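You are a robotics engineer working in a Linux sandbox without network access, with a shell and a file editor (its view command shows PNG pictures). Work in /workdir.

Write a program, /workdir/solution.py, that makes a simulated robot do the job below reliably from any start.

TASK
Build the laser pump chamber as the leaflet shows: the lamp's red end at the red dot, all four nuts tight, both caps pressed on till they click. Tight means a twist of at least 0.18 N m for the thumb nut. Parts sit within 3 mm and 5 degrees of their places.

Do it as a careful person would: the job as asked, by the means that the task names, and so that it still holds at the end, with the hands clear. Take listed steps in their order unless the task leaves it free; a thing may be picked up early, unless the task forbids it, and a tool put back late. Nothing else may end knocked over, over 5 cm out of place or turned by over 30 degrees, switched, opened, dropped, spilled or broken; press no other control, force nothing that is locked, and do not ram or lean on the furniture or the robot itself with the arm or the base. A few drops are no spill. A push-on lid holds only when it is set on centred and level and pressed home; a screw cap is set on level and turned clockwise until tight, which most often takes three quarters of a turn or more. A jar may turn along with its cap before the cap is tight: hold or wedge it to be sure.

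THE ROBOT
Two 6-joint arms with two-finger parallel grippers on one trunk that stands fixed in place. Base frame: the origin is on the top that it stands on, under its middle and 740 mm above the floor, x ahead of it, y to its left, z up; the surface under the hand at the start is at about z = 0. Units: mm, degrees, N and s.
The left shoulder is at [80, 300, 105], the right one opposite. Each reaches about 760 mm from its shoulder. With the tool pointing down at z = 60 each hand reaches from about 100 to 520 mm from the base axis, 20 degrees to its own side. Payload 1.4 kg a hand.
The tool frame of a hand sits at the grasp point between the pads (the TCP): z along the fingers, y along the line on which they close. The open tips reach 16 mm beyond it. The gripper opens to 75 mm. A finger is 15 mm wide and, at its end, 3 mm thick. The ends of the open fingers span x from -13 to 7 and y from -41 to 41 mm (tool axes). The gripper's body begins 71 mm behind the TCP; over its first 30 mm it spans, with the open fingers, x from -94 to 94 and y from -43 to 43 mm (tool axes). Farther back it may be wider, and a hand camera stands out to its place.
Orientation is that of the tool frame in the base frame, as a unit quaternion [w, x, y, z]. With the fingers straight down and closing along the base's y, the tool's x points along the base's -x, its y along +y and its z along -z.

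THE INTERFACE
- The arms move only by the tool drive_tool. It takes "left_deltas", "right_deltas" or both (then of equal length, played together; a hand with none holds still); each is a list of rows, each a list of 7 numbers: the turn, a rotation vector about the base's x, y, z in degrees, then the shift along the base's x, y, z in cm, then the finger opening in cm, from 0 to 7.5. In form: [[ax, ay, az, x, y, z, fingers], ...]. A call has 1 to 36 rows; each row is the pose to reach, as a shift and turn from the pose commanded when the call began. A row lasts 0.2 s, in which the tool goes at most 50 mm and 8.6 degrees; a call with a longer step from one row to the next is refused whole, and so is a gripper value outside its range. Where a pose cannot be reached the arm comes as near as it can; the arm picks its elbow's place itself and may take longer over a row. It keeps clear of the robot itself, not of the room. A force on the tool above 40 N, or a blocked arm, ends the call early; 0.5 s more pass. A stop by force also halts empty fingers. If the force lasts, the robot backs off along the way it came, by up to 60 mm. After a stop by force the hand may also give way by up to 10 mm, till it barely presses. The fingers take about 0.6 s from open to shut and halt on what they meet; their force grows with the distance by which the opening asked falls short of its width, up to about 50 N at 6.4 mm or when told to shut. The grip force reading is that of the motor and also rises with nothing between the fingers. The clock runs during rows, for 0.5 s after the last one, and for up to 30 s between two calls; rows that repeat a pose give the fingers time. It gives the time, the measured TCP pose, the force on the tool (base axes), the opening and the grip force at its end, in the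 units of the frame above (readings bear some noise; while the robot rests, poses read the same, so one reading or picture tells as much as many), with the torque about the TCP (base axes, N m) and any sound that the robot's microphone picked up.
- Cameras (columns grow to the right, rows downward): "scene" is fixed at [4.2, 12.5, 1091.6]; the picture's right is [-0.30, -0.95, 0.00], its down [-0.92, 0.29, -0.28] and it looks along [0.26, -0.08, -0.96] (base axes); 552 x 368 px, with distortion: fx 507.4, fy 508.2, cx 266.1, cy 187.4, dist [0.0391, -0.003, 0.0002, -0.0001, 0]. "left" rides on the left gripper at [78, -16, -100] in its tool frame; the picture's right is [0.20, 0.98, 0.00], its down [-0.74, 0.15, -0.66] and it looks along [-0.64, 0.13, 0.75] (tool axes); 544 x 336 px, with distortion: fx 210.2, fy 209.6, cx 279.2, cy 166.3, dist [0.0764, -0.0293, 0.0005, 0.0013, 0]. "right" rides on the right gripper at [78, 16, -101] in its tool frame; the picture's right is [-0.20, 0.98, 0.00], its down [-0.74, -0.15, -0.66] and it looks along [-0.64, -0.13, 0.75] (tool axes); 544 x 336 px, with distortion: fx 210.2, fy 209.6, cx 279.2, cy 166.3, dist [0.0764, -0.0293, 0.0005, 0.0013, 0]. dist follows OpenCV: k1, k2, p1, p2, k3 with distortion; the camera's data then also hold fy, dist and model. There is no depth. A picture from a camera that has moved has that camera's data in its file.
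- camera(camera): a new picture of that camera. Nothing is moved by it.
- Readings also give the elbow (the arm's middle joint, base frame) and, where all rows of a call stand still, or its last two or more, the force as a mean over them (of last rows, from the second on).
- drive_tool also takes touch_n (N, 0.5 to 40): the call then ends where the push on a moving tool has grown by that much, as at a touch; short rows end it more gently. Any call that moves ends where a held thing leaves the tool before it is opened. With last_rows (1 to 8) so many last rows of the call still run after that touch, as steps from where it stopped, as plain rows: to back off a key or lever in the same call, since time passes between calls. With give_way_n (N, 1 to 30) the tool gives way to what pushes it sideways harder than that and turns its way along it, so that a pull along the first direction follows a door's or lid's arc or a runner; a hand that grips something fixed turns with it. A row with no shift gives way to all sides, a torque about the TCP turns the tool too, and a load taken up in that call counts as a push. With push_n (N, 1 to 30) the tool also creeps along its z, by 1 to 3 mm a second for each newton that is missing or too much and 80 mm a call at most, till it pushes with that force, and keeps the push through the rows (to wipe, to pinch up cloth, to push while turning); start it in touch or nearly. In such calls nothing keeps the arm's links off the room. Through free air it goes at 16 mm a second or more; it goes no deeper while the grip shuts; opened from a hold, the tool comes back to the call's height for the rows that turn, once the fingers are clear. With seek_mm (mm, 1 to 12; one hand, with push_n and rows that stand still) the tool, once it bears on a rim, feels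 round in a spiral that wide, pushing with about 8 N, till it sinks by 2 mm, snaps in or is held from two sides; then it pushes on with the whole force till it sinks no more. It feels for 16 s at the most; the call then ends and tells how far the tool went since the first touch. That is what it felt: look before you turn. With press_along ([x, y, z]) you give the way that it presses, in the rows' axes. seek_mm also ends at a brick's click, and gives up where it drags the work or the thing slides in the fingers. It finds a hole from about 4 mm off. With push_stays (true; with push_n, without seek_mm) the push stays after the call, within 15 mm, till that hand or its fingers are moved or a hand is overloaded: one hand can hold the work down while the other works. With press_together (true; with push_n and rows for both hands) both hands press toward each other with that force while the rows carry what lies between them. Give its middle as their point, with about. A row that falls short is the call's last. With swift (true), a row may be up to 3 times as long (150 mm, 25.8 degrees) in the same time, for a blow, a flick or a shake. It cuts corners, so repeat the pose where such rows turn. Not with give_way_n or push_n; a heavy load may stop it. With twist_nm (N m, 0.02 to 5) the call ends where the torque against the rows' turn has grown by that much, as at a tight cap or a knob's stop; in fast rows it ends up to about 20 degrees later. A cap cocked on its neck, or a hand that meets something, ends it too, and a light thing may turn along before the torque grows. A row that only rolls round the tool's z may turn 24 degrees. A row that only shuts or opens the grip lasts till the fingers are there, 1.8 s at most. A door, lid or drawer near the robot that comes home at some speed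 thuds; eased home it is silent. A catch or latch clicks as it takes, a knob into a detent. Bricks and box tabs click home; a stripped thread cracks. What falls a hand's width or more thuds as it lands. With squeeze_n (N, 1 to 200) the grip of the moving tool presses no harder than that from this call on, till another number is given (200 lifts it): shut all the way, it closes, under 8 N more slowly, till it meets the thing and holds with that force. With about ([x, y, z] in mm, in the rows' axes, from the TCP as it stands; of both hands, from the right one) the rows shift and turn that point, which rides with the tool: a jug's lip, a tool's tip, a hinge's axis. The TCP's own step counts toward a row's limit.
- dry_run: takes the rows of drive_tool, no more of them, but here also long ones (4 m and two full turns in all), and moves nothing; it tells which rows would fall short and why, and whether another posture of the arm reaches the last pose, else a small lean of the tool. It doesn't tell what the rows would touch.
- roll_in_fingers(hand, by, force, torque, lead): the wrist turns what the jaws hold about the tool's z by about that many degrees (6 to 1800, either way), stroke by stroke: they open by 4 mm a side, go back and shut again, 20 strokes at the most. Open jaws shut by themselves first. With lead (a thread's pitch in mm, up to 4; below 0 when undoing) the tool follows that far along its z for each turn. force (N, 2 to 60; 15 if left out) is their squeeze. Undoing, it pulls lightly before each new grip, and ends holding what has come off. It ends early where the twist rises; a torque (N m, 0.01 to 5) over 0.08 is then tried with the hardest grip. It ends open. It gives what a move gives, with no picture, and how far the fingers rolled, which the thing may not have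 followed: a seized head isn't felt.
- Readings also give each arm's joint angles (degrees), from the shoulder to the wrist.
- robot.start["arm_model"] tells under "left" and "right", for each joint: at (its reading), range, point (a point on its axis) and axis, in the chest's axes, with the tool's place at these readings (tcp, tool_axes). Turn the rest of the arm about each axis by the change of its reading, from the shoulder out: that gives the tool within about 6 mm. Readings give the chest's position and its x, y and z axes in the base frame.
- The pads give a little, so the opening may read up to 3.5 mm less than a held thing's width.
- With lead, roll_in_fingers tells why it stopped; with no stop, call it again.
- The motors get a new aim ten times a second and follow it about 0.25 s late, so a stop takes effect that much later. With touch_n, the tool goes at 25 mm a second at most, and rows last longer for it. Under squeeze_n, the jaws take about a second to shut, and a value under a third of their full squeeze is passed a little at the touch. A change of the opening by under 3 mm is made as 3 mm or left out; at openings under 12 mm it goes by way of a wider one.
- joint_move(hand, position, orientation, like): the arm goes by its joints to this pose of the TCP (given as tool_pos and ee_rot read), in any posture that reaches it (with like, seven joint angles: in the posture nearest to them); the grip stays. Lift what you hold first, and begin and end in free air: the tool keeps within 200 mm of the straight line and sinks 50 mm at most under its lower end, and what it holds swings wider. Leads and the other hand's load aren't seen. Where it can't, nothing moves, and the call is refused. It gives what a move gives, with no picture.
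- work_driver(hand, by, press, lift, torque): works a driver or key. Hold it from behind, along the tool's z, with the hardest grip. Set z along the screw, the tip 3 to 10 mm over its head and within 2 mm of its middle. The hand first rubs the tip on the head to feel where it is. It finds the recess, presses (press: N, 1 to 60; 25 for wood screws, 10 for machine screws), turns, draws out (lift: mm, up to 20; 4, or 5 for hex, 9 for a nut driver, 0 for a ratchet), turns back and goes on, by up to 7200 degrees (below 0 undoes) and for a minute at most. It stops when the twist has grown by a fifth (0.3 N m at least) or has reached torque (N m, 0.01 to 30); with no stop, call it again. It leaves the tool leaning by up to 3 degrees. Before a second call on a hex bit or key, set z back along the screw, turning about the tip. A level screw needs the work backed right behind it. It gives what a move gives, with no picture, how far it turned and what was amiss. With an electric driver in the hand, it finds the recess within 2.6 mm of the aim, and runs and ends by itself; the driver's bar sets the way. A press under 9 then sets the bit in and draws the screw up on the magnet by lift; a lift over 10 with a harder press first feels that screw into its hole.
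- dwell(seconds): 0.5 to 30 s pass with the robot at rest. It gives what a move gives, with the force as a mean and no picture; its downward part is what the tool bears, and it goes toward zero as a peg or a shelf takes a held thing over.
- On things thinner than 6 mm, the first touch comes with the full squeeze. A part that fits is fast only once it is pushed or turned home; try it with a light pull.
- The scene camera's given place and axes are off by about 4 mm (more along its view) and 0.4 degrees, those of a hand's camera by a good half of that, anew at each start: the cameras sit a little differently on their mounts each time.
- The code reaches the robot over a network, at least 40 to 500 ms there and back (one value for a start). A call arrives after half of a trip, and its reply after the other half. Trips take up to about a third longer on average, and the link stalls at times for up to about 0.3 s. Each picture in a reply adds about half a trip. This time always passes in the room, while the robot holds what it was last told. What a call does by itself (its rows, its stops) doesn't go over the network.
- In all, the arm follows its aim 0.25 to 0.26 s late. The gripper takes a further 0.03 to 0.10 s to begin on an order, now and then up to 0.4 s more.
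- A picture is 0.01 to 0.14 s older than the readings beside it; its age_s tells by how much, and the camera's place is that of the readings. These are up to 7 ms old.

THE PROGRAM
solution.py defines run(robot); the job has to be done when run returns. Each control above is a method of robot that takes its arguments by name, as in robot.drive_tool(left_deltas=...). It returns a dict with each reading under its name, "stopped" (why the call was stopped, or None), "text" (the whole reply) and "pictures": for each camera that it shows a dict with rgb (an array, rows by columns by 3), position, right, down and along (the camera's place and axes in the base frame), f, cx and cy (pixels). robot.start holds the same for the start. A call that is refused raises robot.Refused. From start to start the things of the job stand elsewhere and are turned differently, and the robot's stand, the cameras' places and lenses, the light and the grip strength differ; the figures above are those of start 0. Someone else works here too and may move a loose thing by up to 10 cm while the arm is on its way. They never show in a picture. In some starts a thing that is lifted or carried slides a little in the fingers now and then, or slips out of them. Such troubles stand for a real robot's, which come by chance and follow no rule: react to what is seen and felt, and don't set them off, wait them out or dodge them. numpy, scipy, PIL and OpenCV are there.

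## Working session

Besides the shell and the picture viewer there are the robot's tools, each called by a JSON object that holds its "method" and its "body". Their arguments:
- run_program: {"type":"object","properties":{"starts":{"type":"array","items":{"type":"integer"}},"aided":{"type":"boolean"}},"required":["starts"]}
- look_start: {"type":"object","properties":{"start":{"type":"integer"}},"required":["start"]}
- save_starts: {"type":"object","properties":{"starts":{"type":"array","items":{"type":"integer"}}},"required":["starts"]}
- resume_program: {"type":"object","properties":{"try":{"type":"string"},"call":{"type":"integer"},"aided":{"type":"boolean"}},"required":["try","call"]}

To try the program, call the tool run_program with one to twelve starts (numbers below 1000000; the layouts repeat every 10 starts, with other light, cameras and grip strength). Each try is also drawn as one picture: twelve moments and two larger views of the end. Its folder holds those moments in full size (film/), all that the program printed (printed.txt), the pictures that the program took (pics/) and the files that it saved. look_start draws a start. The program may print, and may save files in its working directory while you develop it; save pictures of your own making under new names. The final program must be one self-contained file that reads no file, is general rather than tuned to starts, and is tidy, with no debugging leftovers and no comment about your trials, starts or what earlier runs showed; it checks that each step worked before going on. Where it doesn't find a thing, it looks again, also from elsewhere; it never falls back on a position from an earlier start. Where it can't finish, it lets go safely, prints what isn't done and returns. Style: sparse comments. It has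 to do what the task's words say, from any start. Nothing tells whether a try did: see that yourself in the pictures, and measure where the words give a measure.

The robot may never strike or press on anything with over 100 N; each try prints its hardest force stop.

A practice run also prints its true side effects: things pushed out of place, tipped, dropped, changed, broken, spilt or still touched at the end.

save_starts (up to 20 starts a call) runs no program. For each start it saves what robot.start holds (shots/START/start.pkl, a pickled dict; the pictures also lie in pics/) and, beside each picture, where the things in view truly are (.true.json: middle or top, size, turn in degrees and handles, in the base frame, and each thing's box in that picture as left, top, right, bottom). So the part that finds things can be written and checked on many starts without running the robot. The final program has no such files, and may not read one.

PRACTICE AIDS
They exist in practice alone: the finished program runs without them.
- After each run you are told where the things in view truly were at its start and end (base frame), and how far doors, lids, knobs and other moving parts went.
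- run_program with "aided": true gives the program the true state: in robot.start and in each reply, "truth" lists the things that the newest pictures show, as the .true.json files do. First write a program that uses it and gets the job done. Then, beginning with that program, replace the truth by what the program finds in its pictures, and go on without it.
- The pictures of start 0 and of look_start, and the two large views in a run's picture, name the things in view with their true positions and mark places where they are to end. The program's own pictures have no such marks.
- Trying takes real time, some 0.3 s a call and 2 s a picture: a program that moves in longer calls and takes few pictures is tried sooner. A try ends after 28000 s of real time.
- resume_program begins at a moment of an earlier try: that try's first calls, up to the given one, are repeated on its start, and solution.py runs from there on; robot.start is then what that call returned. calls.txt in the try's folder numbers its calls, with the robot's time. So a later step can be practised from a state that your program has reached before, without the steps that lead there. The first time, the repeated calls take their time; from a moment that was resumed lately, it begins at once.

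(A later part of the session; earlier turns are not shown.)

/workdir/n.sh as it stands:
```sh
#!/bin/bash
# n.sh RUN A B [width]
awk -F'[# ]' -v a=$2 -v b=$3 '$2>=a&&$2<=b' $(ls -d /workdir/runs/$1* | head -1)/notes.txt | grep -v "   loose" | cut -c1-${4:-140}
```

{"method": "run_program", "body": {"starts": [77,78,80,81,82,83,84,85,86,87,88,89], "aided": true}}

```text
start 77: the program ran to its end; ended at 1635 s after 695 calls; force stops 0; side effects: none; picture: runs/030_start77/film.png
truly, at the start (base frame, mm): tube saddle middle [312.0, -180.0, 12.0], turned -81.0 degrees; tube clamp middle [291.0, -273.0, 9.0], turned -88.0 degrees; tube saddle middle [268.0, -238.0, 12.0], turned -90.0 degrees; tube clamp middle [385.0, -353.0, 9.0], turned -110.0 degrees; flat reflector middle [420.0, 181.0, 7.0], turned -24.0 degrees; arched reflector middle [447.0, 324.0, 15.0], turned 13.0 degrees; laser rod middle [326.0, 286.0, 20.0], turned -90.0 degrees; arc lamp middle [278.0, 286.0, 20.0], turned -90.0 degrees; chamber cover middle [449.0, -236.0, 13.0], turned -88.0 degrees; thumb nut middle [484.0, 56.0, 8.0], turned -69.0 degrees; thumb nut middle [423.0, 6.0, 8.0], turned -92.0 degrees; thumb nut middle [471.0, -9.0, 8.0], turned -124.0 degrees; thumb nut middle [469.0, -77.0, 8.0], turned -97.0 degrees; blue port cap middle [421.0, 71.0, 11.0], turned -97.0 degrees; orange port cap middle [486.0, 103.0, 11.0], turned -81.0 degrees; tube rest middle [303.0, 286.0, 10.0], turned -90.0 degrees
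truly, at the end (base frame, mm): tube saddle middle [332.0, -54.0, 32.0], turned -90.0 degrees; tube clamp middle [332.0, -54.0, 53.0], turned -90.0 degrees; tube saddle middle [333.0, 54.0, 32.0], turned -90.0 degrees; laser rod middle [345.0, 0.0, 44.0], turned -90.0 degrees; arc lamp middle [320.0, 0.0, 44.0], turned -90.0 degrees; chamber cover middle [332.0, -1.0, 75.0], turned -90.0 degrees; thumb nut middle [297.0, 54.0, 77.0], turned -27.0 degrees; thumb nut middle [297.0, -54.0, 77.0], turned 20.0 degrees; thumb nut middle [369.0, 54.0, 77.0], turned -31.0 degrees; thumb nut middle [369.0, -54.0, 77.0], turned -58.0 degrees; blue port cap middle [363.0, 107.0, 32.0], turned -113.0 degrees; orange port cap middle [363.0, -107.0, 32.0], turned -46.0 degrees; tube rest middle [303.0, 286.0, 10.0], turned -91.0 degrees; pump chamber leaflet middle [616.0, -16.0, 133.0], turned -90.0 degrees
The pump chamber is built.

start 78: the program ran to its end; ended at 2368 s after 981 calls; force stops 1, the hardest at 40 N; side effects: none; picture: runs/030_start78/film.png
truly, at the start (base frame, mm): tube saddle middle [206.0, -105.0, 12.0], turned -109.0 degrees; tube clamp middle [349.0, -267.0, 9.0], turned -113.0 degrees; tube saddle middle [235.0, -182.0, 12.0], turned -101.0 degrees; tube clamp middle [335.0, -345.0, 9.0], turned -122.0 degrees; flat reflector middle [449.0, 198.0, 7.0], turned 28.0 degrees; arched reflector middle [461.0, 327.0, 15.0], turned 5.0 degrees; laser rod middle [339.0, 270.0, 20.0], turned -104.0 degrees; arc lamp middle [292.0, 281.0, 20.0], turned -104.0 degrees; chamber cover middle [471.0, -267.0, 13.0], turned -90.0 degrees; thumb nut middle [496.0, 6.0, 8.0], turned -105.0 degrees; thumb nut middle [437.0, -11.0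, 8.0], turned -92.0 degrees; thumb nut middle [468.0, -58.0, 8.0], turned -82.0 degrees; thumb nut middle [353.0, -170.0, 8.0], turned -58.0 degrees; blue port cap middle [434.0, 41.0, 11.0], turned -105.0 degrees; orange port cap middle [442.0, 112.0, 11.0], turned -99.0 degrees; tube rest middle [316.0, 275.0, 10.0], turned -104.0 degrees
truly, at the end (base frame, mm): tube saddle middle [334.0, 55.0, 32.0], turned -90.0 degrees; tube clamp middle [332.0, -55.0, 53.0], turned -90.0 degrees; tube saddle middle [333.0, -54.0, 32.0], turned -90.0 degrees; tube clamp middle [334.0, 54.0, 53.0], turned -90.0 degrees; laser rod middle [346.0, 0.0, 44.0], turned 90.0 degrees; arc lamp middle [320.0, 0.0, 44.0], turned -90.0 degrees; chamber cover middle [332.0, -1.0, 75.0], turned -90.0 degrees; thumb nut middle [369.0, 54.0, 77.0], turned -41.0 degrees; thumb nut middle [297.0, 54.0, 77.0], turned 175.0 degrees; thumb nut middle [369.0, -54.0, 77.0], turned -101.0 degrees; thumb nut middle [297.0, -54.0, 77.0], turned -29.0 degrees; orange port cap middle [363.0, -107.0, 32.0], turned -75.0 degrees; tube rest middle [316.0, 276.0, 10.0], turned -100.0 degrees; push knob middle [333.0, 550.0, 9.0], turned -90.0 degrees; push knob middle [283.0, 550.0, 9.0], turned -90.0 degrees; push knob middle [383.0, 550.0, 9.0], turned -90.0 degrees
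Trouble with the left clamp: the clamp is not home yet.
Trouble with the far right thumb nut: the thumb nut slipped out of the fingers.
Trouble with the near right thumb nut: the fingers did not close on the thumb nut.
Trouble with the near right thumb nut: the thumb nut slipped out of the fingers.
The pump chamber is built.

start 80: the program ran to its end; ended at 1776 s after 808 calls; force stops 0; side effects: none; picture: runs/030_start80/film.png
truly, at the start (base frame, mm): tube saddle middle [202.0, -166.0, 12.0], turned -84.0 degrees; tube clamp middle [298.0, -282.0, 9.0], turned -78.0 degrees; tube saddle middle [279.0, -215.0, 12.0], turned -84.0 degrees; tube clamp middle [265.0, -351.0, 9.0], turned -87.0 degrees; flat reflector middle [442.0, 209.0, 7.0], turned -14.0 degrees; arched reflector middle [441.0, 345.0, 15.0], turned -6.0 degrees; laser rod middle [331.0, 272.0, 20.0], turned -111.0 degrees; arc lamp middle [286.0, 289.0, 20.0], turned -111.0 degrees; chamber cover middle [449.0, -284.0, 13.0], turned -91.0 degrees; thumb nut middle [451.0, 44.0, 8.0], turned -65.0 degrees; thumb nut middle [485.0, -23.0, 8.0], turned -90.0 degrees; thumb nut middle [365.0, -160.0, 8.0], turned -78.0 degrees; thumb nut middle [422.0, -155.0, 8.0], turned -119.0 degrees; blue port cap middle [448.0, 90.0, 11.0], turned -98.0 degrees; orange port cap middle [443.0, 134.0, 11.0], turned -112.0 degrees; tube rest middle [309.0, 281.0, 10.0], turned -111.0 degrees
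truly, at the end (base frame, mm): tube saddle middle [334.0, 54.0, 32.0], turned -90.0 degrees; tube clamp middle [333.0, -55.0, 53.0], turned -90.0 degrees; tube saddle middle [333.0, -55.0, 32.0], turned -90.0 degrees; tube clamp middle [333.0, 54.0, 53.0], turned 91.0 degrees; laser rod middle [346.0, 1.0, 44.0], turned 90.0 degrees; arc lamp middle [320.0, 1.0, 44.0], turned -90.0 degrees; chamber cover middle [333.0, 0.0, 75.0], turned -90.0 degrees; thumb nut middle [297.0, 54.0, 77.0], turned -54.0 degrees; thumb nut middle [297.0, -54.0, 77.0], turned -71.0 degrees; thumb nut middle [369.0, 54.0, 77.0], turned -38.0 degrees; thumb nut middle [369.0, -54.0, 77.0], turned -77.0 degrees; orange port cap middle [363.0, -107.0, 32.0], turned -84.0 degrees; tube rest middle [311.0, 280.0, 10.0], turned -112.0 degrees; pump chamber leaflet middle [625.0, 9.0, 133.0], turned -89.0 degrees
Trouble with the left clamp: the clamp is not home yet.
The pump chamber is built.

start 81: the program ran to its end; ended at 1712 s after 701 calls; force stops 0; side effects: none; picture: runs/030_start81/film.png
truly, at the start (base frame, mm): tube saddle middle [288.0, -216.0, 12.0], turned -84.0 degrees; tube clamp middle [289.0, -325.0, 9.0], turned -94.0 degrees; tube saddle middle [254.0, -273.0, 12.0], turned -111.0 degrees; tube clamp middle [258.0, -400.0, 9.0], turned -68.0 degrees; flat reflector middle [437.0, 137.0, 7.0], turned 3.0 degrees; arched reflector middle [530.0, 231.0, 15.0], turned -9.0 degrees; laser rod middle [304.0, 209.0, 20.0], turned -108.0 degrees; arc lamp middle [259.0, 224.0, 20.0], turned -108.0 degrees; chamber cover middle [449.0, -347.0, 13.0], turned -106.0 degrees; thumb nut middle [460.0, -18.0, 8.0], turned -95.0 degrees; thumb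 nut middle [440.0, -71.0, 8.0], turned -102.0 degrees; thumb nut middle [478.0, -129.0, 8.0], turned -79.0 degrees; thumb nut middle [437.0, -205.0, 8.0], turned -104.0 degrees; blue port cap middle [456.0, 51.0, 11.0], turned -84.0 degrees; orange port cap middle [492.0, 27.0, 11.0], turned -101.0 degrees; tube rest middle [282.0, 216.0, 10.0], turned -108.0 degrees
truly, at the end (base frame, mm): tube saddle middle [334.0, 5.0, 32.0], turned -90.0 degrees; tube clamp middle [333.0, -105.0, 53.0], turned -90.0 degrees; tube saddle middle [334.0, -105.0, 32.0], turned -90.0 degrees; tube clamp middle [334.0, 4.0, 53.0], turned 90.0 degrees; laser rod middle [346.0, -49.0, 44.0], turned -90.0 degrees; arc lamp middle [320.0, -49.0, 44.0], turned -90.0 degrees; chamber cover middle [334.0, -51.0, 75.0], turned -90.0 degrees; thumb nut middle [369.0, 4.0, 77.0], turned -86.0 degrees; thumb nut middle [297.0, -104.0, 77.0], turned 8.0 degrees; thumb nut middle [297.0, 4.0, 77.0], turned -19.0 degrees; thumb nut middle [369.0, -104.0, 77.0], turned -7.0 degrees; blue port cap middle [363.0, 57.0, 32.0], turned -143.0 degrees; orange port cap middle [363.0, -157.0, 32.0], turned -147.0 degrees; tube rest middle [279.0, 217.0, 10.0], turned -108.0 degrees; push knob middle [383.0, 500.0, 9.0], turned -90.0 degrees; pump chamber leaflet middle [632.0, -44.0, 133.0], turned -93.0 degrees
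The pump chamber is built.

start 82: the program ran to its end; ended at 1709 s after 718 calls; force stops 0; side effects: none; picture: runs/030_start82/film.png
truly, at the start (base frame, mm): tube saddle middle [297.0, -221.0, 12.0], turned -92.0 degrees; tube clamp middle [425.0, -228.0, 9.0], turned -107.0 degrees; tube saddle middle [264.0, -285.0, 12.0], turned -90.0 degrees; tube clamp middle [344.0, -345.0, 9.0], turned -82.0 degrees; flat reflector middle [454.0, 124.0, 7.0], turned -1.0 degrees; arched reflector middle [348.0, 282.0, 15.0], turned 7.0 degrees; laser rod middle [227.0, 99.0, 20.0], turned -97.0 degrees; arc lamp middle [179.0, 105.0, 20.0], turned -97.0 degrees; chamber cover middle [464.0, -337.0, 13.0], turned -87.0 degrees; thumb nut middle [452.0, 15.0, 8.0], turned -70.0 degrees; thumb nut middle [462.0, -47.0, 8.0], turned -96.0 degrees; thumb nut middle [452.0, -108.0, 8.0], turned -124.0 degrees; thumb nut middle [495.0, -159.0, 8.0], turned -70.0 degrees; blue port cap middle [351.0, 141.0, 11.0], turned -69.0 degrees; orange port cap middle [499.0, 59.0, 11.0], turned -110.0 degrees; push knob middle [383.0, 500.0, 9.0], turned -90.0 degrees
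truly, at the end (base frame, mm): tube saddle middle [333.0, 5.0, 32.0], turned -90.0 degrees; tube clamp middle [333.0, 4.0, 53.0], turned -90.0 degrees; tube saddle middle [332.0, -104.0, 32.0], turned -90.0 degrees; tube clamp middle [333.0, -104.0, 53.0], turned -90.0 degrees; laser rod middle [346.0, -51.0, 44.0], turned -90.0 degrees; arc lamp middle [320.0, -51.0, 44.0], turned -90.0 degrees; chamber cover middle [332.0, -51.0, 75.0], turned -90.0 degrees; thumb nut middle [297.0, -104.0, 77.0], turned 73.0 degrees; thumb nut middle [369.0, 4.0, 77.0], turned -85.0 degrees; thumb nut middle [369.0, -104.0, 77.0], turned -100.0 degrees; thumb nut middle [297.0, 4.0, 77.0], turned 8.0 degrees; blue port cap middle [363.0, 57.0, 32.0], turned -38.0 degrees; orange port cap middle [363.0, -157.0, 32.0], turned -153.0 degrees; push knob middle [433.0, 500.0, 9.0], turned -90.0 degrees; relay middle [493.0, 500.0, 16.0], turned -90.0 degrees; tube rest middle [203.0, 102.0, 10.0], turned -97.0 degrees
The pump chamber is built.

start 83: the program ran to its end; ended at 1758 s after 675 calls; force stops 0; side effects: none; picture: runs/030_start83/film.png
truly, at the start (base frame, mm): tube saddle middle [203.0, -182.0, 12.0], turned -92.0 degrees; tube clamp middle [254.0, -247.0, 9.0], turned -91.0 degrees; tube saddle middle [335.0, -167.0, 12.0], turned -99.0 degrees; tube clamp middle [260.0, -315.0, 9.0], turned -84.0 degrees; flat reflector middle [440.0, 180.0, 7.0], turned 0.0 degrees; arched reflector middle [467.0, 283.0, 15.0], turned 29.0 degrees; laser rod middle [329.0, 296.0, 20.0], turned -74.0 degrees; arc lamp middle [283.0, 283.0, 20.0], turned -74.0 degrees; chamber cover middle [444.0, -307.0, 13.0], turned -104.0 degrees; thumb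 nut middle [452.0, 48.0, 8.0], turned -88.0 degrees; thumb nut middle [492.0, 3.0, 8.0], turned -103.0 degrees; thumb nut middle [428.0, -85.0, 8.0], turned -79.0 degrees; thumb nut middle [441.0, -150.0, 8.0], turned -81.0 degrees; blue port cap middle [421.0, 112.0, 11.0], turned -103.0 degrees; orange port cap middle [484.0, 122.0, 11.0], turned -94.0 degrees; tube rest middle [307.0, 290.0, 10.0], turned -74.0 degrees
truly, at the end (base frame, mm): tube saddle middle [333.0, -54.0, 32.0], turned -90.0 degrees; tube clamp middle [333.0, 54.0, 53.0], turned -90.0 degrees; tube saddle middle [333.0, 54.0, 32.0], turned -90.0 degrees; tube clamp middle [332.0, -54.0, 53.0], turned -90.0 degrees; laser rod middle [346.0, -1.0, 44.0], turned -90.0 degrees; arc lamp middle [320.0, 1.0, 44.0], turned -90.0 degrees; chamber cover middle [332.0, -1.0, 75.0], turned -90.0 degrees; thumb nut middle [297.0, 54.0, 77.0], turned -75.0 degrees; thumb nut middle [369.0, 54.0, 77.0], turned -39.0 degrees; thumb nut middle [297.0, -54.0, 77.0], turned -40.0 degrees; thumb nut middle [369.0, -54.0, 77.0], turned -30.0 degrees; blue port cap middle [363.0, 107.0, 32.0], turned -73.0 degrees; orange port cap middle [363.0, -107.0, 32.0], turned -66.0 degrees; tube rest middle [303.0, 289.0, 10.0], turned -74.0 degrees; pump chamber leaflet middle [623.0, -21.0, 133.0], turned -90.0 degrees
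The pump chamber is built.

start 84: the program ran to its end; ended at 2302 s after 923 calls; force stops 2, the hardest at 54 N; side effects: none; picture: runs/030_start84/film.png
truly, at the start (base frame, mm): tube saddle middle [351.0, -218.0, 12.0], turned -78.0 degrees; tube clamp middle [353.0, -285.0, 9.0], turned -119.0 degrees; tube saddle middle [221.0, -204.0, 12.0], turned -102.0 degrees; tube clamp middle [339.0, -387.0, 9.0], turned -125.0 degrees; flat reflector middle [450.0, 139.0, 7.0], turned 15.0 degrees; arched reflector middle [450.0, 241.0, 15.0], turned 1.0 degrees; laser rod middle [315.0, 233.0, 20.0], turned -115.0 degrees; arc lamp middle [272.0, 253.0, 20.0], turned -115.0 degrees; chamber cover middle [463.0, -335.0, 13.0], turned -90.0 degrees; thumb nut middle [490.0, -48.0, 8.0], turned -117.0 degrees; thumb nut middle [493.0, -95.0, 8.0], turned -80.0 degrees; thumb nut middle [465.0, -206.0, 8.0], turned -115.0 degrees; blue port cap middle [490.0, 15.0, 11.0], turned -76.0 degrees; orange port cap middle [436.0, 65.0, 11.0], turned -104.0 degrees; tube rest middle [294.0, 242.0, 10.0], turned -115.0 degrees; push knob middle [383.0, 500.0, 9.0], turned -90.0 degrees
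truly, at the end (base frame, mm): tube saddle middle [333.0, 4.0, 32.0], turned 90.0 degrees; tube clamp middle [333.0, -104.0, 53.0], turned -90.0 degrees; tube saddle middle [333.0, -105.0, 32.0], turned -90.0 degrees; tube clamp middle [333.0, 4.0, 53.0], turned -90.0 degrees; laser rod middle [346.0, -50.0, 44.0], turned 90.0 degrees; arc lamp middle [320.0, -49.0, 44.0], turned -90.0 degrees; chamber cover middle [332.0, -51.0, 75.0], turned -90.0 degrees; thumb nut middle [369.0, 4.0, 77.0], turned -54.0 degrees; thumb nut middle [297.0, -104.0, 77.0], turned -98.0 degrees; thumb nut middle [297.0, 4.0, 77.0], turned -35.0 degrees; thumb nut middle [369.0, -104.0, 77.0], turned -62.0 degrees; blue port cap middle [363.0, 57.0, 32.0], turned -135.0 degrees; orange port cap middle [363.0, -157.0, 32.0], turned 177.0 degrees; tube rest middle [293.0, 243.0, 10.0], turned -115.0 degrees; push knob middle [333.0, 500.0, 9.0], turned -90.0 degrees; push knob middle [283.0, 500.0, 9.0], turned -90.0 degrees
Trouble with the right saddle: the saddle slipped out of the fingers.
Trouble with the left saddle: the saddle slipped out of the fingers.
The pump chamber is built.

start 85: the program ran to its end; ended at 3828 s after 1744 calls; force stops 0; side effects: none; picture: runs/030_start85/film.png
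truly, at the start (base frame, mm): tube saddle middle [187.0, -206.0, 12.0], turned -98.0 degrees; tube clamp middle [242.0, -333.0, 9.0], turned -83.0 degrees; tube saddle middle [314.0, -238.0, 12.0], turned -65.0 degrees; tube clamp middle [318.0, -404.0, 9.0], turned -88.0 degrees; flat reflector middle [436.0, 147.0, 7.0], turned 0.0 degrees; arched reflector middle [517.0, 225.0, 15.0], turned -10.0 degrees; laser rod middle [313.0, 214.0, 20.0], turned -117.0 degrees; arc lamp middle [270.0, 235.0, 20.0], turned -117.0 degrees; chamber cover middle [451.0, -302.0, 13.0], turned -93.0 degrees; thumb nut middle [491.0, -91.0, 8.0], turned -106.0 degrees; thumb nut middle [462.0, -17.0, 8.0], turned -118.0 degrees; thumb nut middle [432.0, -95.0, 8.0], turned -75.0 degrees; thumb nut middle [440.0, -201.0, 8.0], turned -117.0 degrees; blue port cap middle [454.0, 69.0, 11.0], turned -120.0 degrees; orange port cap middle [503.0, 57.0, 11.0], turned -94.0 degrees; tube rest middle [292.0, 224.0, 10.0], turned -117.0 degrees
truly, at the end (base frame, mm): tube saddle middle [334.0, 4.0, 32.0], turned -90.0 degrees; tube clamp middle [334.0, 4.0, 53.0], turned -90.0 degrees; tube saddle middle [334.0, -104.0, 32.0], turned -90.0 degrees; tube clamp middle [333.0, -105.0, 53.0], turned -90.0 degrees; flat reflector middle [333.0, -49.0, 27.0], turned -90.0 degrees; arched reflector middle [336.0, -51.0, 48.0], turned -90.0 degrees; laser rod middle [346.0, -50.0, 44.0], turned 90.0 degrees; arc lamp middle [320.0, -49.0, 44.0], turned -90.0 degrees; chamber cover middle [333.0, -50.0, 77.0], turned -90.0 degrees; thumb nut middle [262.0, -301.0, 8.0], turned -15.0 degrees; thumb nut middle [462.0, -17.0, 8.0], turned -118.0 degrees; thumb nut middle [432.0, -95.0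, 8.0], turned -75.0 degrees; thumb nut middle [440.0, -201.0, 8.0], turned -117.0 degrees; blue port cap middle [454.0, 69.0, 11.0], turned -120.0 degrees; orange port cap middle [503.0, 57.0, 11.0], turned -94.0 degrees; tube rest middle [291.0, 225.0, 10.0], turned -117.0 degrees
Trouble with the flat reflector: the flat reflector does not go into its seat.
Trouble with the arched reflector: the arched reflector slipped out of the fingers.
Trouble with the left clamp: the clamp does not come to lie as it should.
Trouble with the left clamp: the clamp does not come to lie as it should.
Trouble with the far right thumb nut: the thumb nut does not come to lie as it should.
Trouble with the far right thumb nut: the thumb nut slipped out of the fingers.
Trouble with the far right thumb nut: the thumb nut slipped out of the fingers.
Trouble with the far right thumb nut: the thumb nut does not come to lie as it should.
Trouble with the far right thumb nut: the thumb nut slipped out of the fingers.
Trouble with the far right thumb nut: the thumb nut slipped out of the fingers.
Trouble with the far right thumb nut: the thumb nut does not come to lie as it should.
Trouble with the far right thumb nut: the thumb nut does not come to lie as it should.
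Trouble with the far right thumb nut: the thumb nut does not come to lie as it should.
Not done: far right thumb nut, near left thumb nut, far left thumb nut, near right thumb nut, blue cap, orange cap.

start 86: the program ran to its end; ended at 1637 s after 711 calls; force stops 0; side effects: none; picture: runs/030_start86/film.png
truly, at the start (base frame, mm): tube saddle middle [320.0, -170.0, 12.0], turned -93.0 degrees; tube clamp middle [295.0, -278.0, 9.0], turned -85.0 degrees; tube saddle middle [210.0, -212.0, 12.0], turned -124.0 degrees; tube clamp middle [367.0, -342.0, 9.0], turned -71.0 degrees; flat reflector middle [446.0, 197.0, 7.0], turned -6.0 degrees; arched reflector middle [473.0, 306.0, 15.0], turned 25.0 degrees; laser rod middle [349.0, 215.0, 20.0], turned -93.0 degrees; arc lamp middle [301.0, 217.0, 20.0], turned -93.0 degrees; chamber cover middle [437.0, -233.0, 13.0], turned -89.0 degrees; thumb nut middle [450.0, 51.0, 8.0], turned -85.0 degrees; thumb nut middle [467.0, -2.0, 8.0], turned -56.0 degrees; thumb nut middle [477.0, -83.0, 8.0], turned -68.0 degrees; thumb nut middle [434.0, -134.0, 8.0], turned -99.0 degrees; blue port cap middle [449.0, 110.0, 11.0], turned -83.0 degrees; orange port cap middle [491.0, 75.0, 11.0], turned -79.0 degrees; tube rest middle [325.0, 216.0, 10.0], turned -93.0 degrees
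truly, at the end (base frame, mm): tube saddle middle [333.0, -54.0, 32.0], turned -90.0 degrees; tube clamp middle [332.0, -54.0, 53.0], turned -90.0 degrees; tube saddle middle [333.0, 55.0, 32.0], turned -90.0 degrees; laser rod middle [346.0, 1.0, 44.0], turned -90.0 degrees; arc lamp middle [320.0, 1.0, 44.0], turned -90.0 degrees; chamber cover middle [333.0, -1.0, 75.0], turned -90.0 degrees; thumb nut middle [297.0, 54.0, 77.0], turned -71.0 degrees; thumb nut middle [369.0, 54.0, 77.0], turned 26.0 degrees; thumb nut middle [297.0, -54.0, 77.0], turned 54.0 degrees; thumb nut middle [369.0, -54.0, 77.0], turned -43.0 degrees; blue port cap middle [363.0, 107.0, 32.0], turned -53.0 degrees; orange port cap middle [363.0, -107.0, 32.0], turned -49.0 degrees; tube rest middle [322.0, 216.0, 10.0], turned -93.0 degrees; push knob middle [333.0, 550.0, 9.0], turned -90.0 degrees; push knob middle [283.0, 550.0, 9.0], turned -90.0 degrees; push knob middle [383.0, 550.0, 9.0], turned -90.0 degrees
Trouble with the far right thumb nut: the thumb nut slipped out of the fingers.
The pump chamber is built.

start 87: the program ran to its end; ended at 1801 s after 749 calls; force stops 0; side effects: none; picture: runs/030_start87/film.png
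truly, at the start (base frame, mm): tube saddle middle [312.0, -180.0, 12.0], turned -81.0 degrees; tube clamp middle [291.0, -273.0, 9.0], turned -88.0 degrees; tube saddle middle [268.0, -238.0, 12.0], turned -90.0 degrees; tube clamp middle [385.0, -353.0, 9.0], turned -110.0 degrees; flat reflector middle [420.0, 181.0, 7.0], turned -24.0 degrees; arched reflector middle [447.0, 324.0, 15.0], turned 13.0 degrees; laser rod middle [326.0, 286.0, 20.0], turned -90.0 degrees; arc lamp middle [278.0, 286.0, 20.0], turned -90.0 degrees; chamber cover middle [449.0, -236.0, 13.0], turned -88.0 degrees; thumb nut middle [484.0, 56.0, 8.0], turned -69.0 degrees; thumb nut middle [423.0, 6.0, 8.0], turned -92.0 degrees; thumb nut middle [471.0, -9.0, 8.0], turned -124.0 degrees; thumb nut middle [469.0, -77.0, 8.0], turned -97.0 degrees; blue port cap middle [421.0, 71.0, 11.0], turned -97.0 degrees; orange port cap middle [486.0, 103.0, 11.0], turned -81.0 degrees; tube rest middle [303.0, 286.0, 10.0], turned -90.0 degrees
truly, at the end (base frame, mm): tube saddle middle [333.0, -54.0, 32.0], turned -90.0 degrees; tube clamp middle [333.0, -54.0, 53.0], turned -90.0 degrees; tube saddle middle [333.0, 55.0, 32.0], turned -90.0 degrees; tube clamp middle [333.0, 54.0, 53.0], turned -90.0 degrees; flat reflector middle [333.0, 1.0, 27.0], turned -90.0 degrees; laser rod middle [346.0, 0.0, 44.0], turned -90.0 degrees; arc lamp middle [320.0, 1.0, 44.0], turned -90.0 degrees; chamber cover middle [332.0, 0.0, 75.0], turned -90.0 degrees; thumb nut middle [297.0, 54.0, 77.0], turned -27.0 degrees; thumb nut middle [297.0, -54.0, 77.0], turned 23.0 degrees; thumb nut middle [369.0, 54.0, 77.0], turned -30.0 degrees; thumb nut middle [369.0, -54.0, 77.0], turned -65.0 degrees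; orange port cap middle [363.0, -107.0, 32.0], turned -48.0 degrees; tube rest middle [302.0, 286.0, 10.0], turned -91.0 degrees; push knob middle [333.0, 550.0, 9.0], turned -90.0 degrees; push knob middle [283.0, 550.0, 9.0], turned -90.0 degrees
Trouble with the arched reflector: the arched reflector is not where it was.
Trouble with the cover: the cover slipped out of the fingers.
The pump chamber is built.

start 88: the program ran to its end; ended at 1737 s after 790 calls; force stops 0; side effects: none; picture: runs/030_start88/film.png
truly, at the start (base frame, mm): tube saddle middle [206.0, -105.0, 12.0], turned -109.0 degrees; tube clamp middle [349.0, -267.0, 9.0], turned -113.0 degrees; tube saddle middle [235.0, -182.0, 12.0], turned -101.0 degrees; tube clamp middle [335.0, -345.0, 9.0], turned -122.0 degrees; flat reflector middle [449.0, 198.0, 7.0], turned 28.0 degrees; arched reflector middle [461.0, 327.0, 15.0], turned 5.0 degrees; laser rod middle [339.0, 270.0, 20.0], turned -104.0 degrees; arc lamp middle [292.0, 281.0, 20.0], turned -104.0 degrees; chamber cover middle [471.0, -267.0, 13.0], turned -90.0 degrees; thumb nut middle [496.0, 6.0, 8.0], turned -105.0 degrees; thumb nut middle [437.0, -11.0, 8.0], turned -92.0 degrees; thumb nut middle [468.0, -58.0, 8.0], turned -82.0 degrees; thumb nut middle [353.0, -170.0, 8.0], turned -58.0 degrees; blue port cap middle [434.0, 41.0, 11.0], turned -105.0 degrees; orange port cap middle [442.0, 112.0, 11.0], turned -99.0 degrees; tube rest middle [316.0, 275.0, 10.0], turned -104.0 degrees
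truly, at the end (base frame, mm): tube saddle middle [333.0, 55.0, 32.0], turned -90.0 degrees; tube clamp middle [333.0, -54.0, 53.0], turned -90.0 degrees; tube saddle middle [334.0, -55.0, 32.0], turned -90.0 degrees; tube clamp middle [333.0, 54.0, 53.0], turned -90.0 degrees; laser rod middle [346.0, 1.0, 44.0], turned 90.0 degrees; arc lamp middle [320.0, 1.0, 44.0], turned -90.0 degrees; chamber cover middle [334.0, -1.0, 75.0], turned -90.0 degrees; thumb nut middle [369.0, 54.0, 77.0], turned -41.0 degrees; thumb nut middle [297.0, 54.0, 77.0], turned 154.0 degrees; thumb nut middle [297.0, -54.0, 77.0], turned 43.0 degrees; thumb nut middle [369.0, -54.0, 77.0], turned -17.0 degrees; orange port cap middle [363.0, -107.0, 32.0], turned -71.0 degrees; tube rest middle [315.0, 274.0, 10.0], turned -106.0 degrees; push knob middle [333.0, 550.0, 9.0], turned -90.0 degrees; push knob middle [283.0, 550.0, 9.0], turned -90.0 degrees; push knob middle [383.0, 550.0, 9.0], turned -90.0 degrees
The pump chamber is built.

start 89: the program ran to its end; ended at 2197 s after 830 calls; force stops 0; side effects: none; picture: runs/030_start89/film.png
truly, at the start (base frame, mm): tube saddle middle [357.0, -171.0, 12.0], turned -89.0 degrees; tube clamp middle [229.0, -139.0, 9.0], turned -101.0 degrees; tube saddle middle [215.0, -216.0, 12.0], turned -102.0 degrees; tube clamp middle [281.0, -339.0, 9.0], turned -97.0 degrees; flat reflector middle [459.0, 193.0, 7.0], turned -31.0 degrees; arched reflector middle [468.0, 321.0, 15.0], turned -38.0 degrees; laser rod middle [347.0, 280.0, 20.0], turned -86.0 degrees; arc lamp middle [299.0, 277.0, 20.0], turned -86.0 degrees; chamber cover middle [455.0, -291.0, 13.0], turned -85.0 degrees; thumb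 nut middle [493.0, -30.0, 8.0], turned -87.0 degrees; thumb nut middle [449.0, 48.0, 8.0], turned -121.0 degrees; thumb nut middle [486.0, -76.0, 8.0], turned -105.0 degrees; thumb nut middle [434.0, -87.0, 8.0], turned -70.0 degrees; blue port cap middle [353.0, 164.0, 11.0], turned -92.0 degrees; orange port cap middle [496.0, 120.0, 11.0], turned -96.0 degrees; tube rest middle [324.0, 279.0, 10.0], turned -86.0 degrees
truly, at the end (base frame, mm): tube saddle middle [333.0, 55.0, 32.0], turned 90.0 degrees; tube saddle middle [333.0, -55.0, 32.0], turned -90.0 degrees; tube clamp middle [333.0, -55.0, 53.0], turned -90.0 degrees; laser rod middle [346.0, -1.0, 44.0], turned -90.0 degrees; arc lamp middle [320.0, 0.0, 44.0], turned -90.0 degrees; chamber cover middle [334.0, -1.0, 75.0], turned -90.0 degrees; thumb nut middle [297.0, -54.0, 77.0], turned -48.0 degrees; thumb nut middle [369.0, 54.0, 77.0], turned -67.0 degrees; thumb nut middle [369.0, -54.0, 77.0], turned -36.0 degrees; orange port cap middle [363.0, -107.0, 32.0], turned -69.0 degrees; tube rest middle [321.0, 279.0, 10.0], turned -86.0 degrees; push knob middle [333.0, 550.0, 9.0], turned -90.0 degrees; push knob middle [383.0, 550.0, 9.0], turned -90.0 degrees; push knob middle [433.0, 550.0, 9.0], turned -90.0 degrees; relay middle [493.0, 550.0, 16.0], turned -90.0 degrees; heat sink middle [378.0, 615.0, 11.0], turned 0.0 degrees
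Trouble with the left saddle: the saddle slipped out of the fingers.
The pump chamber is built.
```

```bash
cd /workdir; grep -n "PLACED\|PRINT\|AGAIN" runs/030_start85/notes.txt | cut -c1-170 | head -40
```

```text
19:#60 PLACED right saddle 0.93 [0.1 -0.4 -0.7 0.1 -0.3 0.0] T[333.0 -104.0 32.0]y-90t0
34:#85 PLACED left saddle 0.92 [0.1 -0.4 -0.7 -0.0 -0.4 -0.0] T[333.0 4.0 32.0]y-90t0
48:#105   AGAIN Terr[-0.7 1.8 2.6]y-90t16
55:#115   AGAIN Terr[0.5 1.3 1.6]y-88t14
61:#124   AGAIN Terr[-0.0 2.0 0.4]y-89t16
67:#133   AGAIN Terr[-1.7 3.6 0.9]y-89t17
68:#135 PRINT Trouble with the flat reflector: the flat reflector does not go into its seat.
79:#157   AGAIN Terr[-1.1 -1.1 2.5]y-90t3
89:#170 PLACED flat reflector 0.46 [0.4 0.5 0.4 0.1 -0.3 0.2] T[333.0 -50.0 27.0]y-90t0
102:#193 PLACED laser rod 0.58 [0.6 0.1 0.4 0.1 0.0 -0.2] T[347.0 -50.0 44.0]y90t9
115:#214 PLACED lamp 0.50 [0.3 0.8 -2.5 -0.6 0.0 -0.1] T[320.0 -48.0 44.0]y-90t9
130:#234   AGAIN Terr[0.7 -2.5 12.4]y-90t9
142:#248 PRINT Trouble with the arched reflector: the arched reflector slipped out of the fingers.
149:#262 PLACED arched reflector 0.80 [2.9 -0.3 2.3 0.7 3.8 -0.6] T[337.0 -50.0 48.0]y-91t4
165:#287 PLACED right clamp 0.75 [-1.1 0.4 0.6 -0.2 0.4 -0.8] T[333.0 -104.0 53.0]y-91t0
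227:#484 PRINT Trouble with the left clamp: the clamp does not come to lie as it should.
230:#488 PLACED arched reflector 0.80 [2.9 -0.4 2.3 0.6 3.4 -0.7] T[337.0 -51.0 48.0]y-91t4
232:#495 PLACED arched reflector 0.80 [2.0 -1.1 2.6 0.4 3.6 -0.2] T[336.0 -51.0 48.0]y-90t4
293:#682 PRINT Trouble with the left clamp: the clamp does not come to lie as it should.
316:#736 PLACED left clamp 0.72 [-0.2 -0.2 0.5 -0.7 1.1 -0.6] T[334.0 4.0 53.0]y-90t0
331:#757   AGAIN Terr[0.9 0.1 -0.5]y-90t0
340:#771 PLACED cover 0.83 [-0.1 0.1 1.5 -0.2 1.9 -0.2] T[333.0 -50.0 77.0]y-90t2
422:#919 PRINT Trouble with the far right thumb nut: the thumb nut does not come to lie as it should.
454:#975 PRINT Trouble with the far right thumb nut: the thumb nut slipped out of the fingers.
510:#1071 PRINT Trouble with the far right thumb nut: the thumb nut slipped out of the fingers.
599:#1222 PRINT Trouble with the far right thumb nut: the thumb nut does not come to lie as it should.
647:#1301 PRINT Trouble with the far right thumb nut: the thumb nut slipped out of the fingers.
660:#1319 PRINT Trouble with the far right thumb nut: the thumb nut slipped out of the fingers.
746:#1467 PRINT Trouble with the far right thumb nut: the thumb nut does not come to lie as it should.
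828:#1606 PRINT Trouble with the far right thumb nut: the thumb nut does not come to lie as it should.
911:#1742 PRINT Trouble with the far right thumb nut: the thumb nut does not come to lie as it should.
912:#1744 PRINT Not done: far right thumb nut, near left thumb nut, far left thumb nut, near right thumb nut, blue cap, orange cap.
```

```bash
cd /workdir; grep -H "EVENT" runs/030_start*/notes.txt | grep -v "torque grew\|snap\|changed by as much" | cut -c10-170
```

```text
start78/notes.txt:#350 EVENT None stopped in row 13 (right hand): the held thing left the tool; the commanded pose is now th False
start78/notes.txt:#697 EVENT None stopped in row 2 (right hand): the force on the tool passed its limit at 40 N (the reading False
start84/notes.txt:#49 EVENT None stopped in row 5 (right hand): the held thing left the tool; the commanded pose is now the False
start84/notes.txt:#110 EVENT None None True
start84/notes.txt:#111 EVENT None stopped in row 3 (right hand): the force on the tool passed its limit at 54 N (the reading False
start84/notes.txt:#131 EVENT None stopped in row 22 (right hand): the held thing left the tool; the commanded pose is now th False
start84/notes.txt:#166 EVENT None None True
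start84/notes.txt:#167 EVENT None stopped in row 3 (right hand): the force on the tool passed its limit at 49 N (the reading False
start85/notes.txt:#248 EVENT None stopped in row 36 (left hand): the held thing left the tool; the commanded pose is now the False
start85/notes.txt:#975 EVENT None stopped in row 3 (right hand): the held thing left the tool; the commanded pose is now the False
start85/notes.txt:#1071 EVENT None stopped in row 3 (right hand): the held thing left the tool; the commanded pose is now the False
start85/notes.txt:#1301 EVENT None stopped in row 3 (right hand): the held thing left the tool; the commanded pose is now the False
start85/notes.txt:#1319 EVENT None stopped in row 3 (right hand): the held thing left the tool; the commanded pose is now the False
start86/notes.txt:#262 EVENT None stopped in row 3 (right hand): the held thing left the tool; the commanded pose is now the False
start87/notes.txt:#264 EVENT None stopped in row 1 (right hand): the held thing left the tool; the commanded pose is now the False
start89/notes.txt:#87 EVENT None stopped in row 10 (right hand): the held thing left the tool; the commanded pose is now th False
```

```bash
cd /workdir; ./n.sh 030_start85 85 290 150 | grep -v "colour"
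```

```text
#85 refit saddle 0.92 0.97 0.79 [0.1 -0.4 -0.7 -0.0 -0.4 -0.0] Terr[-0.3 -0.2 -0.5]y-90t0
#85 PLACED left saddle 0.92 [0.1 -0.4 -0.7 -0.0 -0.4 -0.0] T[333.0 4.0 32.0]y-90t0
#85 CHECKPOINT
#87 plan flat reflector 4.79 left 16 9.82 [0.0 2.8 20.2] -0.09 -89.98 [333.0 -47.3 40.4] 10.00
#89 refit flat reflector 0.56 1.00 1.00 [1.6 -0.1 -3.4 -0.2 -0.8 -0.2] Terr[1.2 -1.7 -2.7]y0t0
#92 refit flat reflector 0.53 1.00 1.00 [1.1 -1.4 0.4 0.0 -0.4 0.0] Terr[2.2 -3.2 -2.2]y0t0
#93 gripped [-0.8 1.0 -0.4 0.1 0.5 0.0] [0.6 -0.6 0.8 0.1 -0.0 0.1] 53.70
#95 hold flat reflector 0.57 [0.1 0.4 -0.5 -0.7 -0.0 0.1] 53.70 Terr[1.3 -2.8 -1.1]y0t2
#98 base 0.56 [-0.2 -0.9 2.9 -0.3 0.3 -0.1 0.0 0.0 0.0]
#98   wide [3.5 0.8 -0.3 0.8 2.0 0.4] 0.43 [1.0 -0.1 5.2 -0.2 -0.6 -0.1] 0.48
#98 hold flat reflector 0.43 [3.5 0.8 -0.3 0.8 2.0 0.4] 53.50 Terr[1.4 2.9 4.9]y-90t0
#100   down 24 [0.6 -0.0 -22.3 -0.2 0.1 0.3]
#101   rub 24 [-0.6 1.3 -21.0 0.6 0.6 -0.0]
#102   rub 24 [-0.7 1.2 -20.0 0.5 0.4 -0.1]
#104   home [-0.3 1.3 -14.3 1.5 0.9 -0.1]
#105   AGAIN Terr[-0.7 1.8 2.6]y-90t16
#109 base 0.46 [-1.0 -0.6 1.5 -0.6 0.4 0.1 0.0 0.0 0.0]
#109   wide [-0.6 -0.3 0.1 0.3 1.2 1.3] 0.31 [3.0 0.1 -7.8 0.1 -5.2 0.8] 0.42
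#109 hold flat reflector 0.31 [-0.6 -0.3 0.1 0.3 1.2 1.3] 53.60 Terr[0.5 2.0 4.7]y-90t12
#111   down 24 [1.0 -0.4 -21.0 -0.4 -0.1 0.5]
#112   rub 24 [1.6 -0.4 -17.1 -0.2 -0.0 0.1]
#114   home [1.2 -0.1 -14.0 0.9 0.5 -0.1]
#115   AGAIN Terr[0.5 1.3 1.6]y-88t14
#119 base 0.44 [0.1 -0.8 0.6 -0.2 0.3 0.0 0.0 0.0 -0.0]
#119   wide [1.4 0.1 0.3 0.4 -0.5 -0.9] 0.36 [-0.6 0.0 -1.0 0.5 -8.0 -0.8] 0.43
#119 hold flat reflector 0.36 [1.4 0.1 0.3 0.4 -0.5 -0.9] 53.60 Terr[1.1 3.5 3.3]y-90t9
#121   down 24 [0.9 -0.5 -18.4 -0.5 -0.2 0.2]
#123   home [1.0 -0.5 -12.7 1.1 0.3 -0.0]
#124   AGAIN Terr[-0.0 2.0 0.4]y-89t16
#128 base 0.45 [0.8 -0.4 0.8 -0.3 0.3 -0.0 0.0 0.0 0.0]
#128   wide [1.9 -0.1 0.2 0.0 -1.4 0.6] 0.33 [-4.8 -0.2 -0.1 0.3 -8.5 0.3] 0.40
#128 hold flat reflector 0.33 [1.9 -0.1 0.2 0.0 -1.4 0.6] 53.60 Terr[1.7 6.2 3.0]y-90t11
#130   down 24 [-1.6 -1.1 -18.4 -0.1 -0.1 -0.2]
#132   home [-0.5 -0.1 -13.2 0.9 0.8 0.0]
#133   AGAIN Terr[-1.7 3.6 0.9]y-89t17
#135 PRINT Trouble with the flat reflector: the flat reflector does not go into its seat.
#141 plan flat reflector 4.80 left 16 10.99 [-0.0 2.8 20.2] -0.23 -89.98 [333.0 -47.3 40.4] 10.00
#143 refit flat reflector 0.39 1.00 0.91 [4.4 -0.4 -3.1 -0.1 0.2 1.7] Terr[-5.4 1.4 -5.4]y2t0
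#146 refit flat reflector 0.35 1.00 0.95 [0.6 -0.3 1.1 -0.0 0.1 0.2] Terr[-4.7 1.1 -4.2]y2t0
#147 gripped [-0.3 0.5 -1.6 0.1 0.1 0.1] [-0.0 0.4 -0.0 0.1 0.0 0.0] 53.70
#149   wide [-2.7 0.3 -0.7 -0.1 -3.3 -0.1] 0.38 [-5.7 0.5 -0.9 -0.6 0.2 0.1] 0.59
#149 hold flat reflector 0.38 [-2.7 0.3 -0.7 -0.1 -3.3 -0.1] 53.70 Terr[-2.7 -0.7 -3.8]y2t1
#152   wide [-2.8 -0.0 0.3 -0.4 0.5 -0.1] 0.42 [-1.8 -0.2 3.6 -0.3 5.9 0.1] 0.52
#152 hold flat reflector 0.42 [-2.8 -0.0 0.3 -0.4 0.5 -0.1] 53.60 Terr[0.0 -0.2 3.2]y-90t5
#154   down 24 [0.8 0.0 -19.2 -0.1 0.1 0.0]
#156   home [-0.2 1.5 -4.2 0.9 0.5 -0.0]
#157   AGAIN Terr[-1.1 -1.1 2.5]y-90t3
#161 base 0.56 [0.0 -1.0 1.2 -0.3 0.3 -0.1 0.0 0.0 0.0]
#161 hold flat reflector 0.48 [0.9 -0.2 2.3 0.2 3.4 0.3] 53.60 Terr[-0.5 -0.3 0.4]y-90t5
#163   down 24 [1.5 -0.0 -18.6 -0.4 -0.1 0.0]
#165   home [0.5 0.4 1.2 0.1 0.0 -0.0]
#166 base 0.54 [-1.0 -1.5 -1.0 0.1 0.3 -0.1 0.0 0.0 0.0]
#166 hold flat reflector 0.42 [0.2 -0.0 -0.0 -0.3 0.1 -0.1] 53.60 Terr[-0.4 -0.3 -0.0]y-90t0
#166   seated [0.2 -0.1 0.3 0.1 0.2 -0.2]
#170 base 0.55 [-1.3 -0.5 0.6 -0.0 0.5 -0.1 0.0 0.0 0.0]
#170 refit flat reflector 0.46 1.00 0.88 [0.4 0.5 0.4 0.1 -0.3 0.2] Terr[-0.4 -0.3 0.4]y-90t0
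#170 PLACED flat reflector 0.46 [0.4 0.5 0.4 0.1 -0.3 0.2] T[333.0 -50.0 27.0]y-90t0
#170 CHECKPOINT
#171 plan laser rod 4.43 left 16 4.94 [0.0 1.4 11.4] 63.27 -89.98 [346.0 -48.7 55.1] 5.00
#174 refit laser rod 0.62 0.80 0.74 [0.2 1.1 -1.0 -0.1 0.1 0.1] Terr[-0.5 1.2 -1.5]y-117t6
#177 refit laser rod 0.63 0.80 0.70 [-0.1 -1.3 -0.3 0.1 -0.0 -0.3] Terr[-0.5 -0.1 -1.8]y-117t6
#180 gripped [-0.2 0.0 -1.1 -0.0 0.4 -0.1] [0.2 0.6 0.9 0.0 -0.3 0.2] 9.30
#182 hold laser rod 0.52 [-0.7 -0.0 0.2 -0.0 -0.1 -0.2] 9.30 Terr[-0.2 0.7 -1.0]y-117t5
#185 hold laser rod 0.66 [0.6 -0.2 0.8 -0.0 -1.5 -0.2] 9.30 Terr[-0.1 0.9 0.6]y90t8
#187   down 8 [-0.1 -0.4 -4.3 0.2 -0.0 -0.1]
#188   home [0.9 0.4 1.4 0.1 0.1 -0.1]
#189 hold laser rod 0.58 [-1.9 0.4 1.1 0.0 -1.3 0.7] 9.30 Terr[-0.6 -1.9 -1.4]y90t7
#189   seated [0.0 1.7 1.8 1.3 0.0 0.6]
#193 refit laser rod 0.58 0.49 0.93 [0.6 0.1 0.4 0.1 -0.0 -0.2] Terr[-0.9 -0.5 -0.1]y90t9
#193 PLACED laser rod 0.58 [0.6 0.1 0.4 0.1 0.0 -0.2] T[347.0 -50.0 44.0]y90t9
#193 CHECKPOINT
#194 plan lamp 4.51 left 16 4.83 [-0.0 1.4 11.4] -116.92 -89.98 [320.0 -48.7 55.1] 5.00
#196 refit lamp 0.56 1.00 0.58 [0.5 -2.2 0.5 0.0 -0.0 -0.0] Terr[1.3 0.3 -1.1]y-117t6
#199 refit lamp 0.55 0.82 0.47 [0.2 -0.8 -1.2 0.1 -0.0 -0.0] Terr[1.4 -0.5 -2.2]y-117t6
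#201 gripped [0.3 0.0 -0.6 0.2 0.0 0.1] [-0.2 0.4 1.1 0.0 -0.3 -0.2] 9.10
#203 hold lamp 0.57 [0.0 0.2 0.1 0.0 -0.2 0.1] 9.10 Terr[0.0 -0.0 -2.4]y-117t6
#206 hold lamp 0.61 [0.3 -0.0 -0.1 0.0 0.2 0.1] 9.10 Terr[0.8 -0.6 -1.6]y-90t7
#208   down 8 [0.7 0.4 -2.1 -0.3 -0.0 0.0]
#209   home [0.6 0.0 3.0 0.1 -0.1 0.0]
#210 hold lamp 0.54 [-0.0 0.0 0.0 0.0 0.0 0.1] 9.10 Terr[0.2 -1.6 -2.8]y-90t7
#210   seated [0.1 -0.5 2.5 0.2 0.0 0.0]
#214 refit lamp 0.50 0.32 0.48 [0.3 0.8 -2.5 -0.6 0.0 -0.1] Terr[-0.2 -1.7 -2.3]y-90t9
#214 PLACED lamp 0.50 [0.3 0.8 -2.5 -0.6 0.0 -0.1] T[320.0 -48.0 44.0]y-90t9
#214 CHECKPOINT
#215 plan arched reflector 3.99 left 16 5.43 [0.0 9.4 30.4] -10.80 -89.98 [333.0 -40.7 60.6] 5.00
#217 refit arched reflector 0.54 1.00 1.00 [-0.3 2.2 -4.2 0.3 1.0 0.3] Terr[-1.1 1.7 -3.7]y-10t0
#220 refit arched reflector 0.61 1.00 0.98 [-0.6 0.2 -0.4 0.0 -0.5 -0.2] Terr[-1.8 1.9 -4.1]y-10t0
#221 gripped [0.3 -0.2 -0.2 -0.1 -0.2 -0.1] [-0.5 -0.1 -0.4 0.0 -0.8 -0.4] 53.70
#223 hold arched reflector 0.60 [-0.6 0.1 0.2 -0.2 -0.2 0.2] 53.70 Terr[-1.5 1.9 -4.4]y-10t0
#226   wide [0.8 0.4 -0.1 0.3 -0.3 -0.3] 0.40 [1.7 0.1 5.4 0.2 3.5 -0.1] 0.50
#226 hold arched reflector 0.40 [0.8 0.4 -0.1 0.3 -0.3 -0.3] 53.70 Terr[1.7 -0.1 7.4]y-90t7
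#228   down 21 [2.2 0.5 -16.7 -0.3 -0.3 0.1]
#229   down 14 [2.5 0.3 -15.1 0.2 0.0 0.1]
#230   rub 14 [0.3 0.2 -15.0 0.5 0.4 -0.1]
#231   rub 14 [-0.7 1.4 -19.6 0.9 0.7 0.0]
#232   rub 14 [-1.2 0.7 -19.0 0.6 0.4 -0.0]
#233   rub 14 [-0.9 -0.3 -19.3 0.4 0.1 -0.1]
#234   AGAIN Terr[0.7 -2.5 12.4]y-90t9
#238   wide [0.7 0.0 0.9 0.6 -1.3 -0.5] 0.33 [2.7 -0.2 8.1 0.2 4.4 -0.3] 0.44
#238 hold arched reflector 0.33 [0.7 0.0 0.9 0.6 -1.3 -0.5] 53.40 Terr[0.6 -1.0 12.4]y-89t9
#240   down 21 [-0.2 -1.0 -19.5 -0.0 -0.2 -0.4]
#241   rub 21 [-0.5 0.8 -18.2 0.6 0.6 -0.1]
#242   rub 21 [-0.6 1.0 -17.5 0.5 0.3 -0.1]
#243   rub 21 [-1.6 1.5 -17.4 0.7 0.5 -0.1]
#244   down 14 [-1.6 1.3 -17.1 1.0 0.6 -0.1]
#245   rub 14 [-0.2 0.9 -17.3 0.7 0.6 -0.1]
#246   rub 14 [-0.4 1.9 -17.3 0.6 0.2 -0.1]
#247   rub 14 [-1.5 1.9 -16.7 0.7 0.4 -0.1]
#248 EVENT None stopped in row 36 (left hand): the held thing left the tool; the commanded pose is now the False
#248 PRINT Trouble with the arched reflector: the arched reflector slipped out of the fingers.
#258 fallen 76 [np.float32(19.0), np.float32(34.0), np.float32(47.0)] ['(15.62 0.83 [336.1 -51.0 32.5] 3.86)', '(15.57 0.82 [336.1 -51.0 32.6] 3.85)',
#258   lies [336.1 -51.0 32.5] 3.86 Terr[0.2 -1.0 -0.3]y-91t4
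#259 plan arched reflector 3.68 right 16 3.86 [0.0 0.0 30.0] 89.43 89.43 [338.2 -51.1 62.5] 3.86
#262 refit arched reflector 0.80 1.00 0.98 [-0.3 0.6 -0.0 0.5 -0.0 -0.0] Terr[0.0 -0.8 0.1]y-91t4
#262 PLACED arched reflector 0.80 [2.9 -0.3 2.3 0.7 3.8 -0.6] T[337.0 -50.0 48.0]y-91t4
#262 CHECKPOINT
#263 plan clamp 6.23 right 16 24.99 [-45.8 0.0 20.8] 1.97 0.02 [287.2 -104.1 65.0] 25.00
#265 refit clamp 0.71 1.00 0.97 [0.2 -0.4 -1.5 -0.0 0.2 -0.1] Terr[-0.5 -1.5 -2.8]y-88t0
#268 refit clamp 0.70 1.00 0.89 [0.3 0.4 1.7 -0.1 0.2 0.2] Terr[-0.2 -1.1 -1.1]y-88t0
#270 gripped [-0.6 0.5 -0.8 -0.0 0.1 0.1] [0.5 0.4 1.5 0.1 -0.1 0.2] 17.20
#272 hold clamp 0.85 [0.3 0.2 0.4 -0.1 0.2 -0.4] 17.20 Terr[1.1 -1.8 -1.5]y-87t1
#275 hold clamp 0.87 [0.8 0.3 0.6 -0.1 1.0 -0.5] 17.20 Terr[2.1 -0.8 -0.5]y-90t2
#277   down 35.20 [-0.7 -1.0 -31.7 -0.1 0.0 -0.1]
#278   rub 35.20 [-0.1 -0.5 -27.0 -0.2 0.2 0.1]
#279   down 22.60 [-1.0 -1.1 -21.6 -0.3 0.3 0.1]
#280   rub 22.60 [-0.2 -0.5 -17.0 -0.3 0.3 0.0]
#282   home [-1.1 -1.1 0.9 -0.2 0.3 -0.1]
#283 hold clamp 0.71 [0.4 -0.2 -0.0 -0.1 -0.2 0.0] 17.20 Terr[0.8 0.1 0.0]y-91t1
#283   seated [-1.3 -0.5 0.6 -0.4 0.4 -0.0]
#287 refit clamp 0.75 0.96 0.69 [-1.1 0.4 0.6 -0.2 0.4 -0.8] Terr[-1.1 0.1 0.7]y-91t0
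#287 PLACED right clamp 0.75 [-1.1 0.4 0.6 -0.2 0.4 -0.8] T[333.0 -104.0 53.0]y-91t0
#287 CHECKPOINT
```

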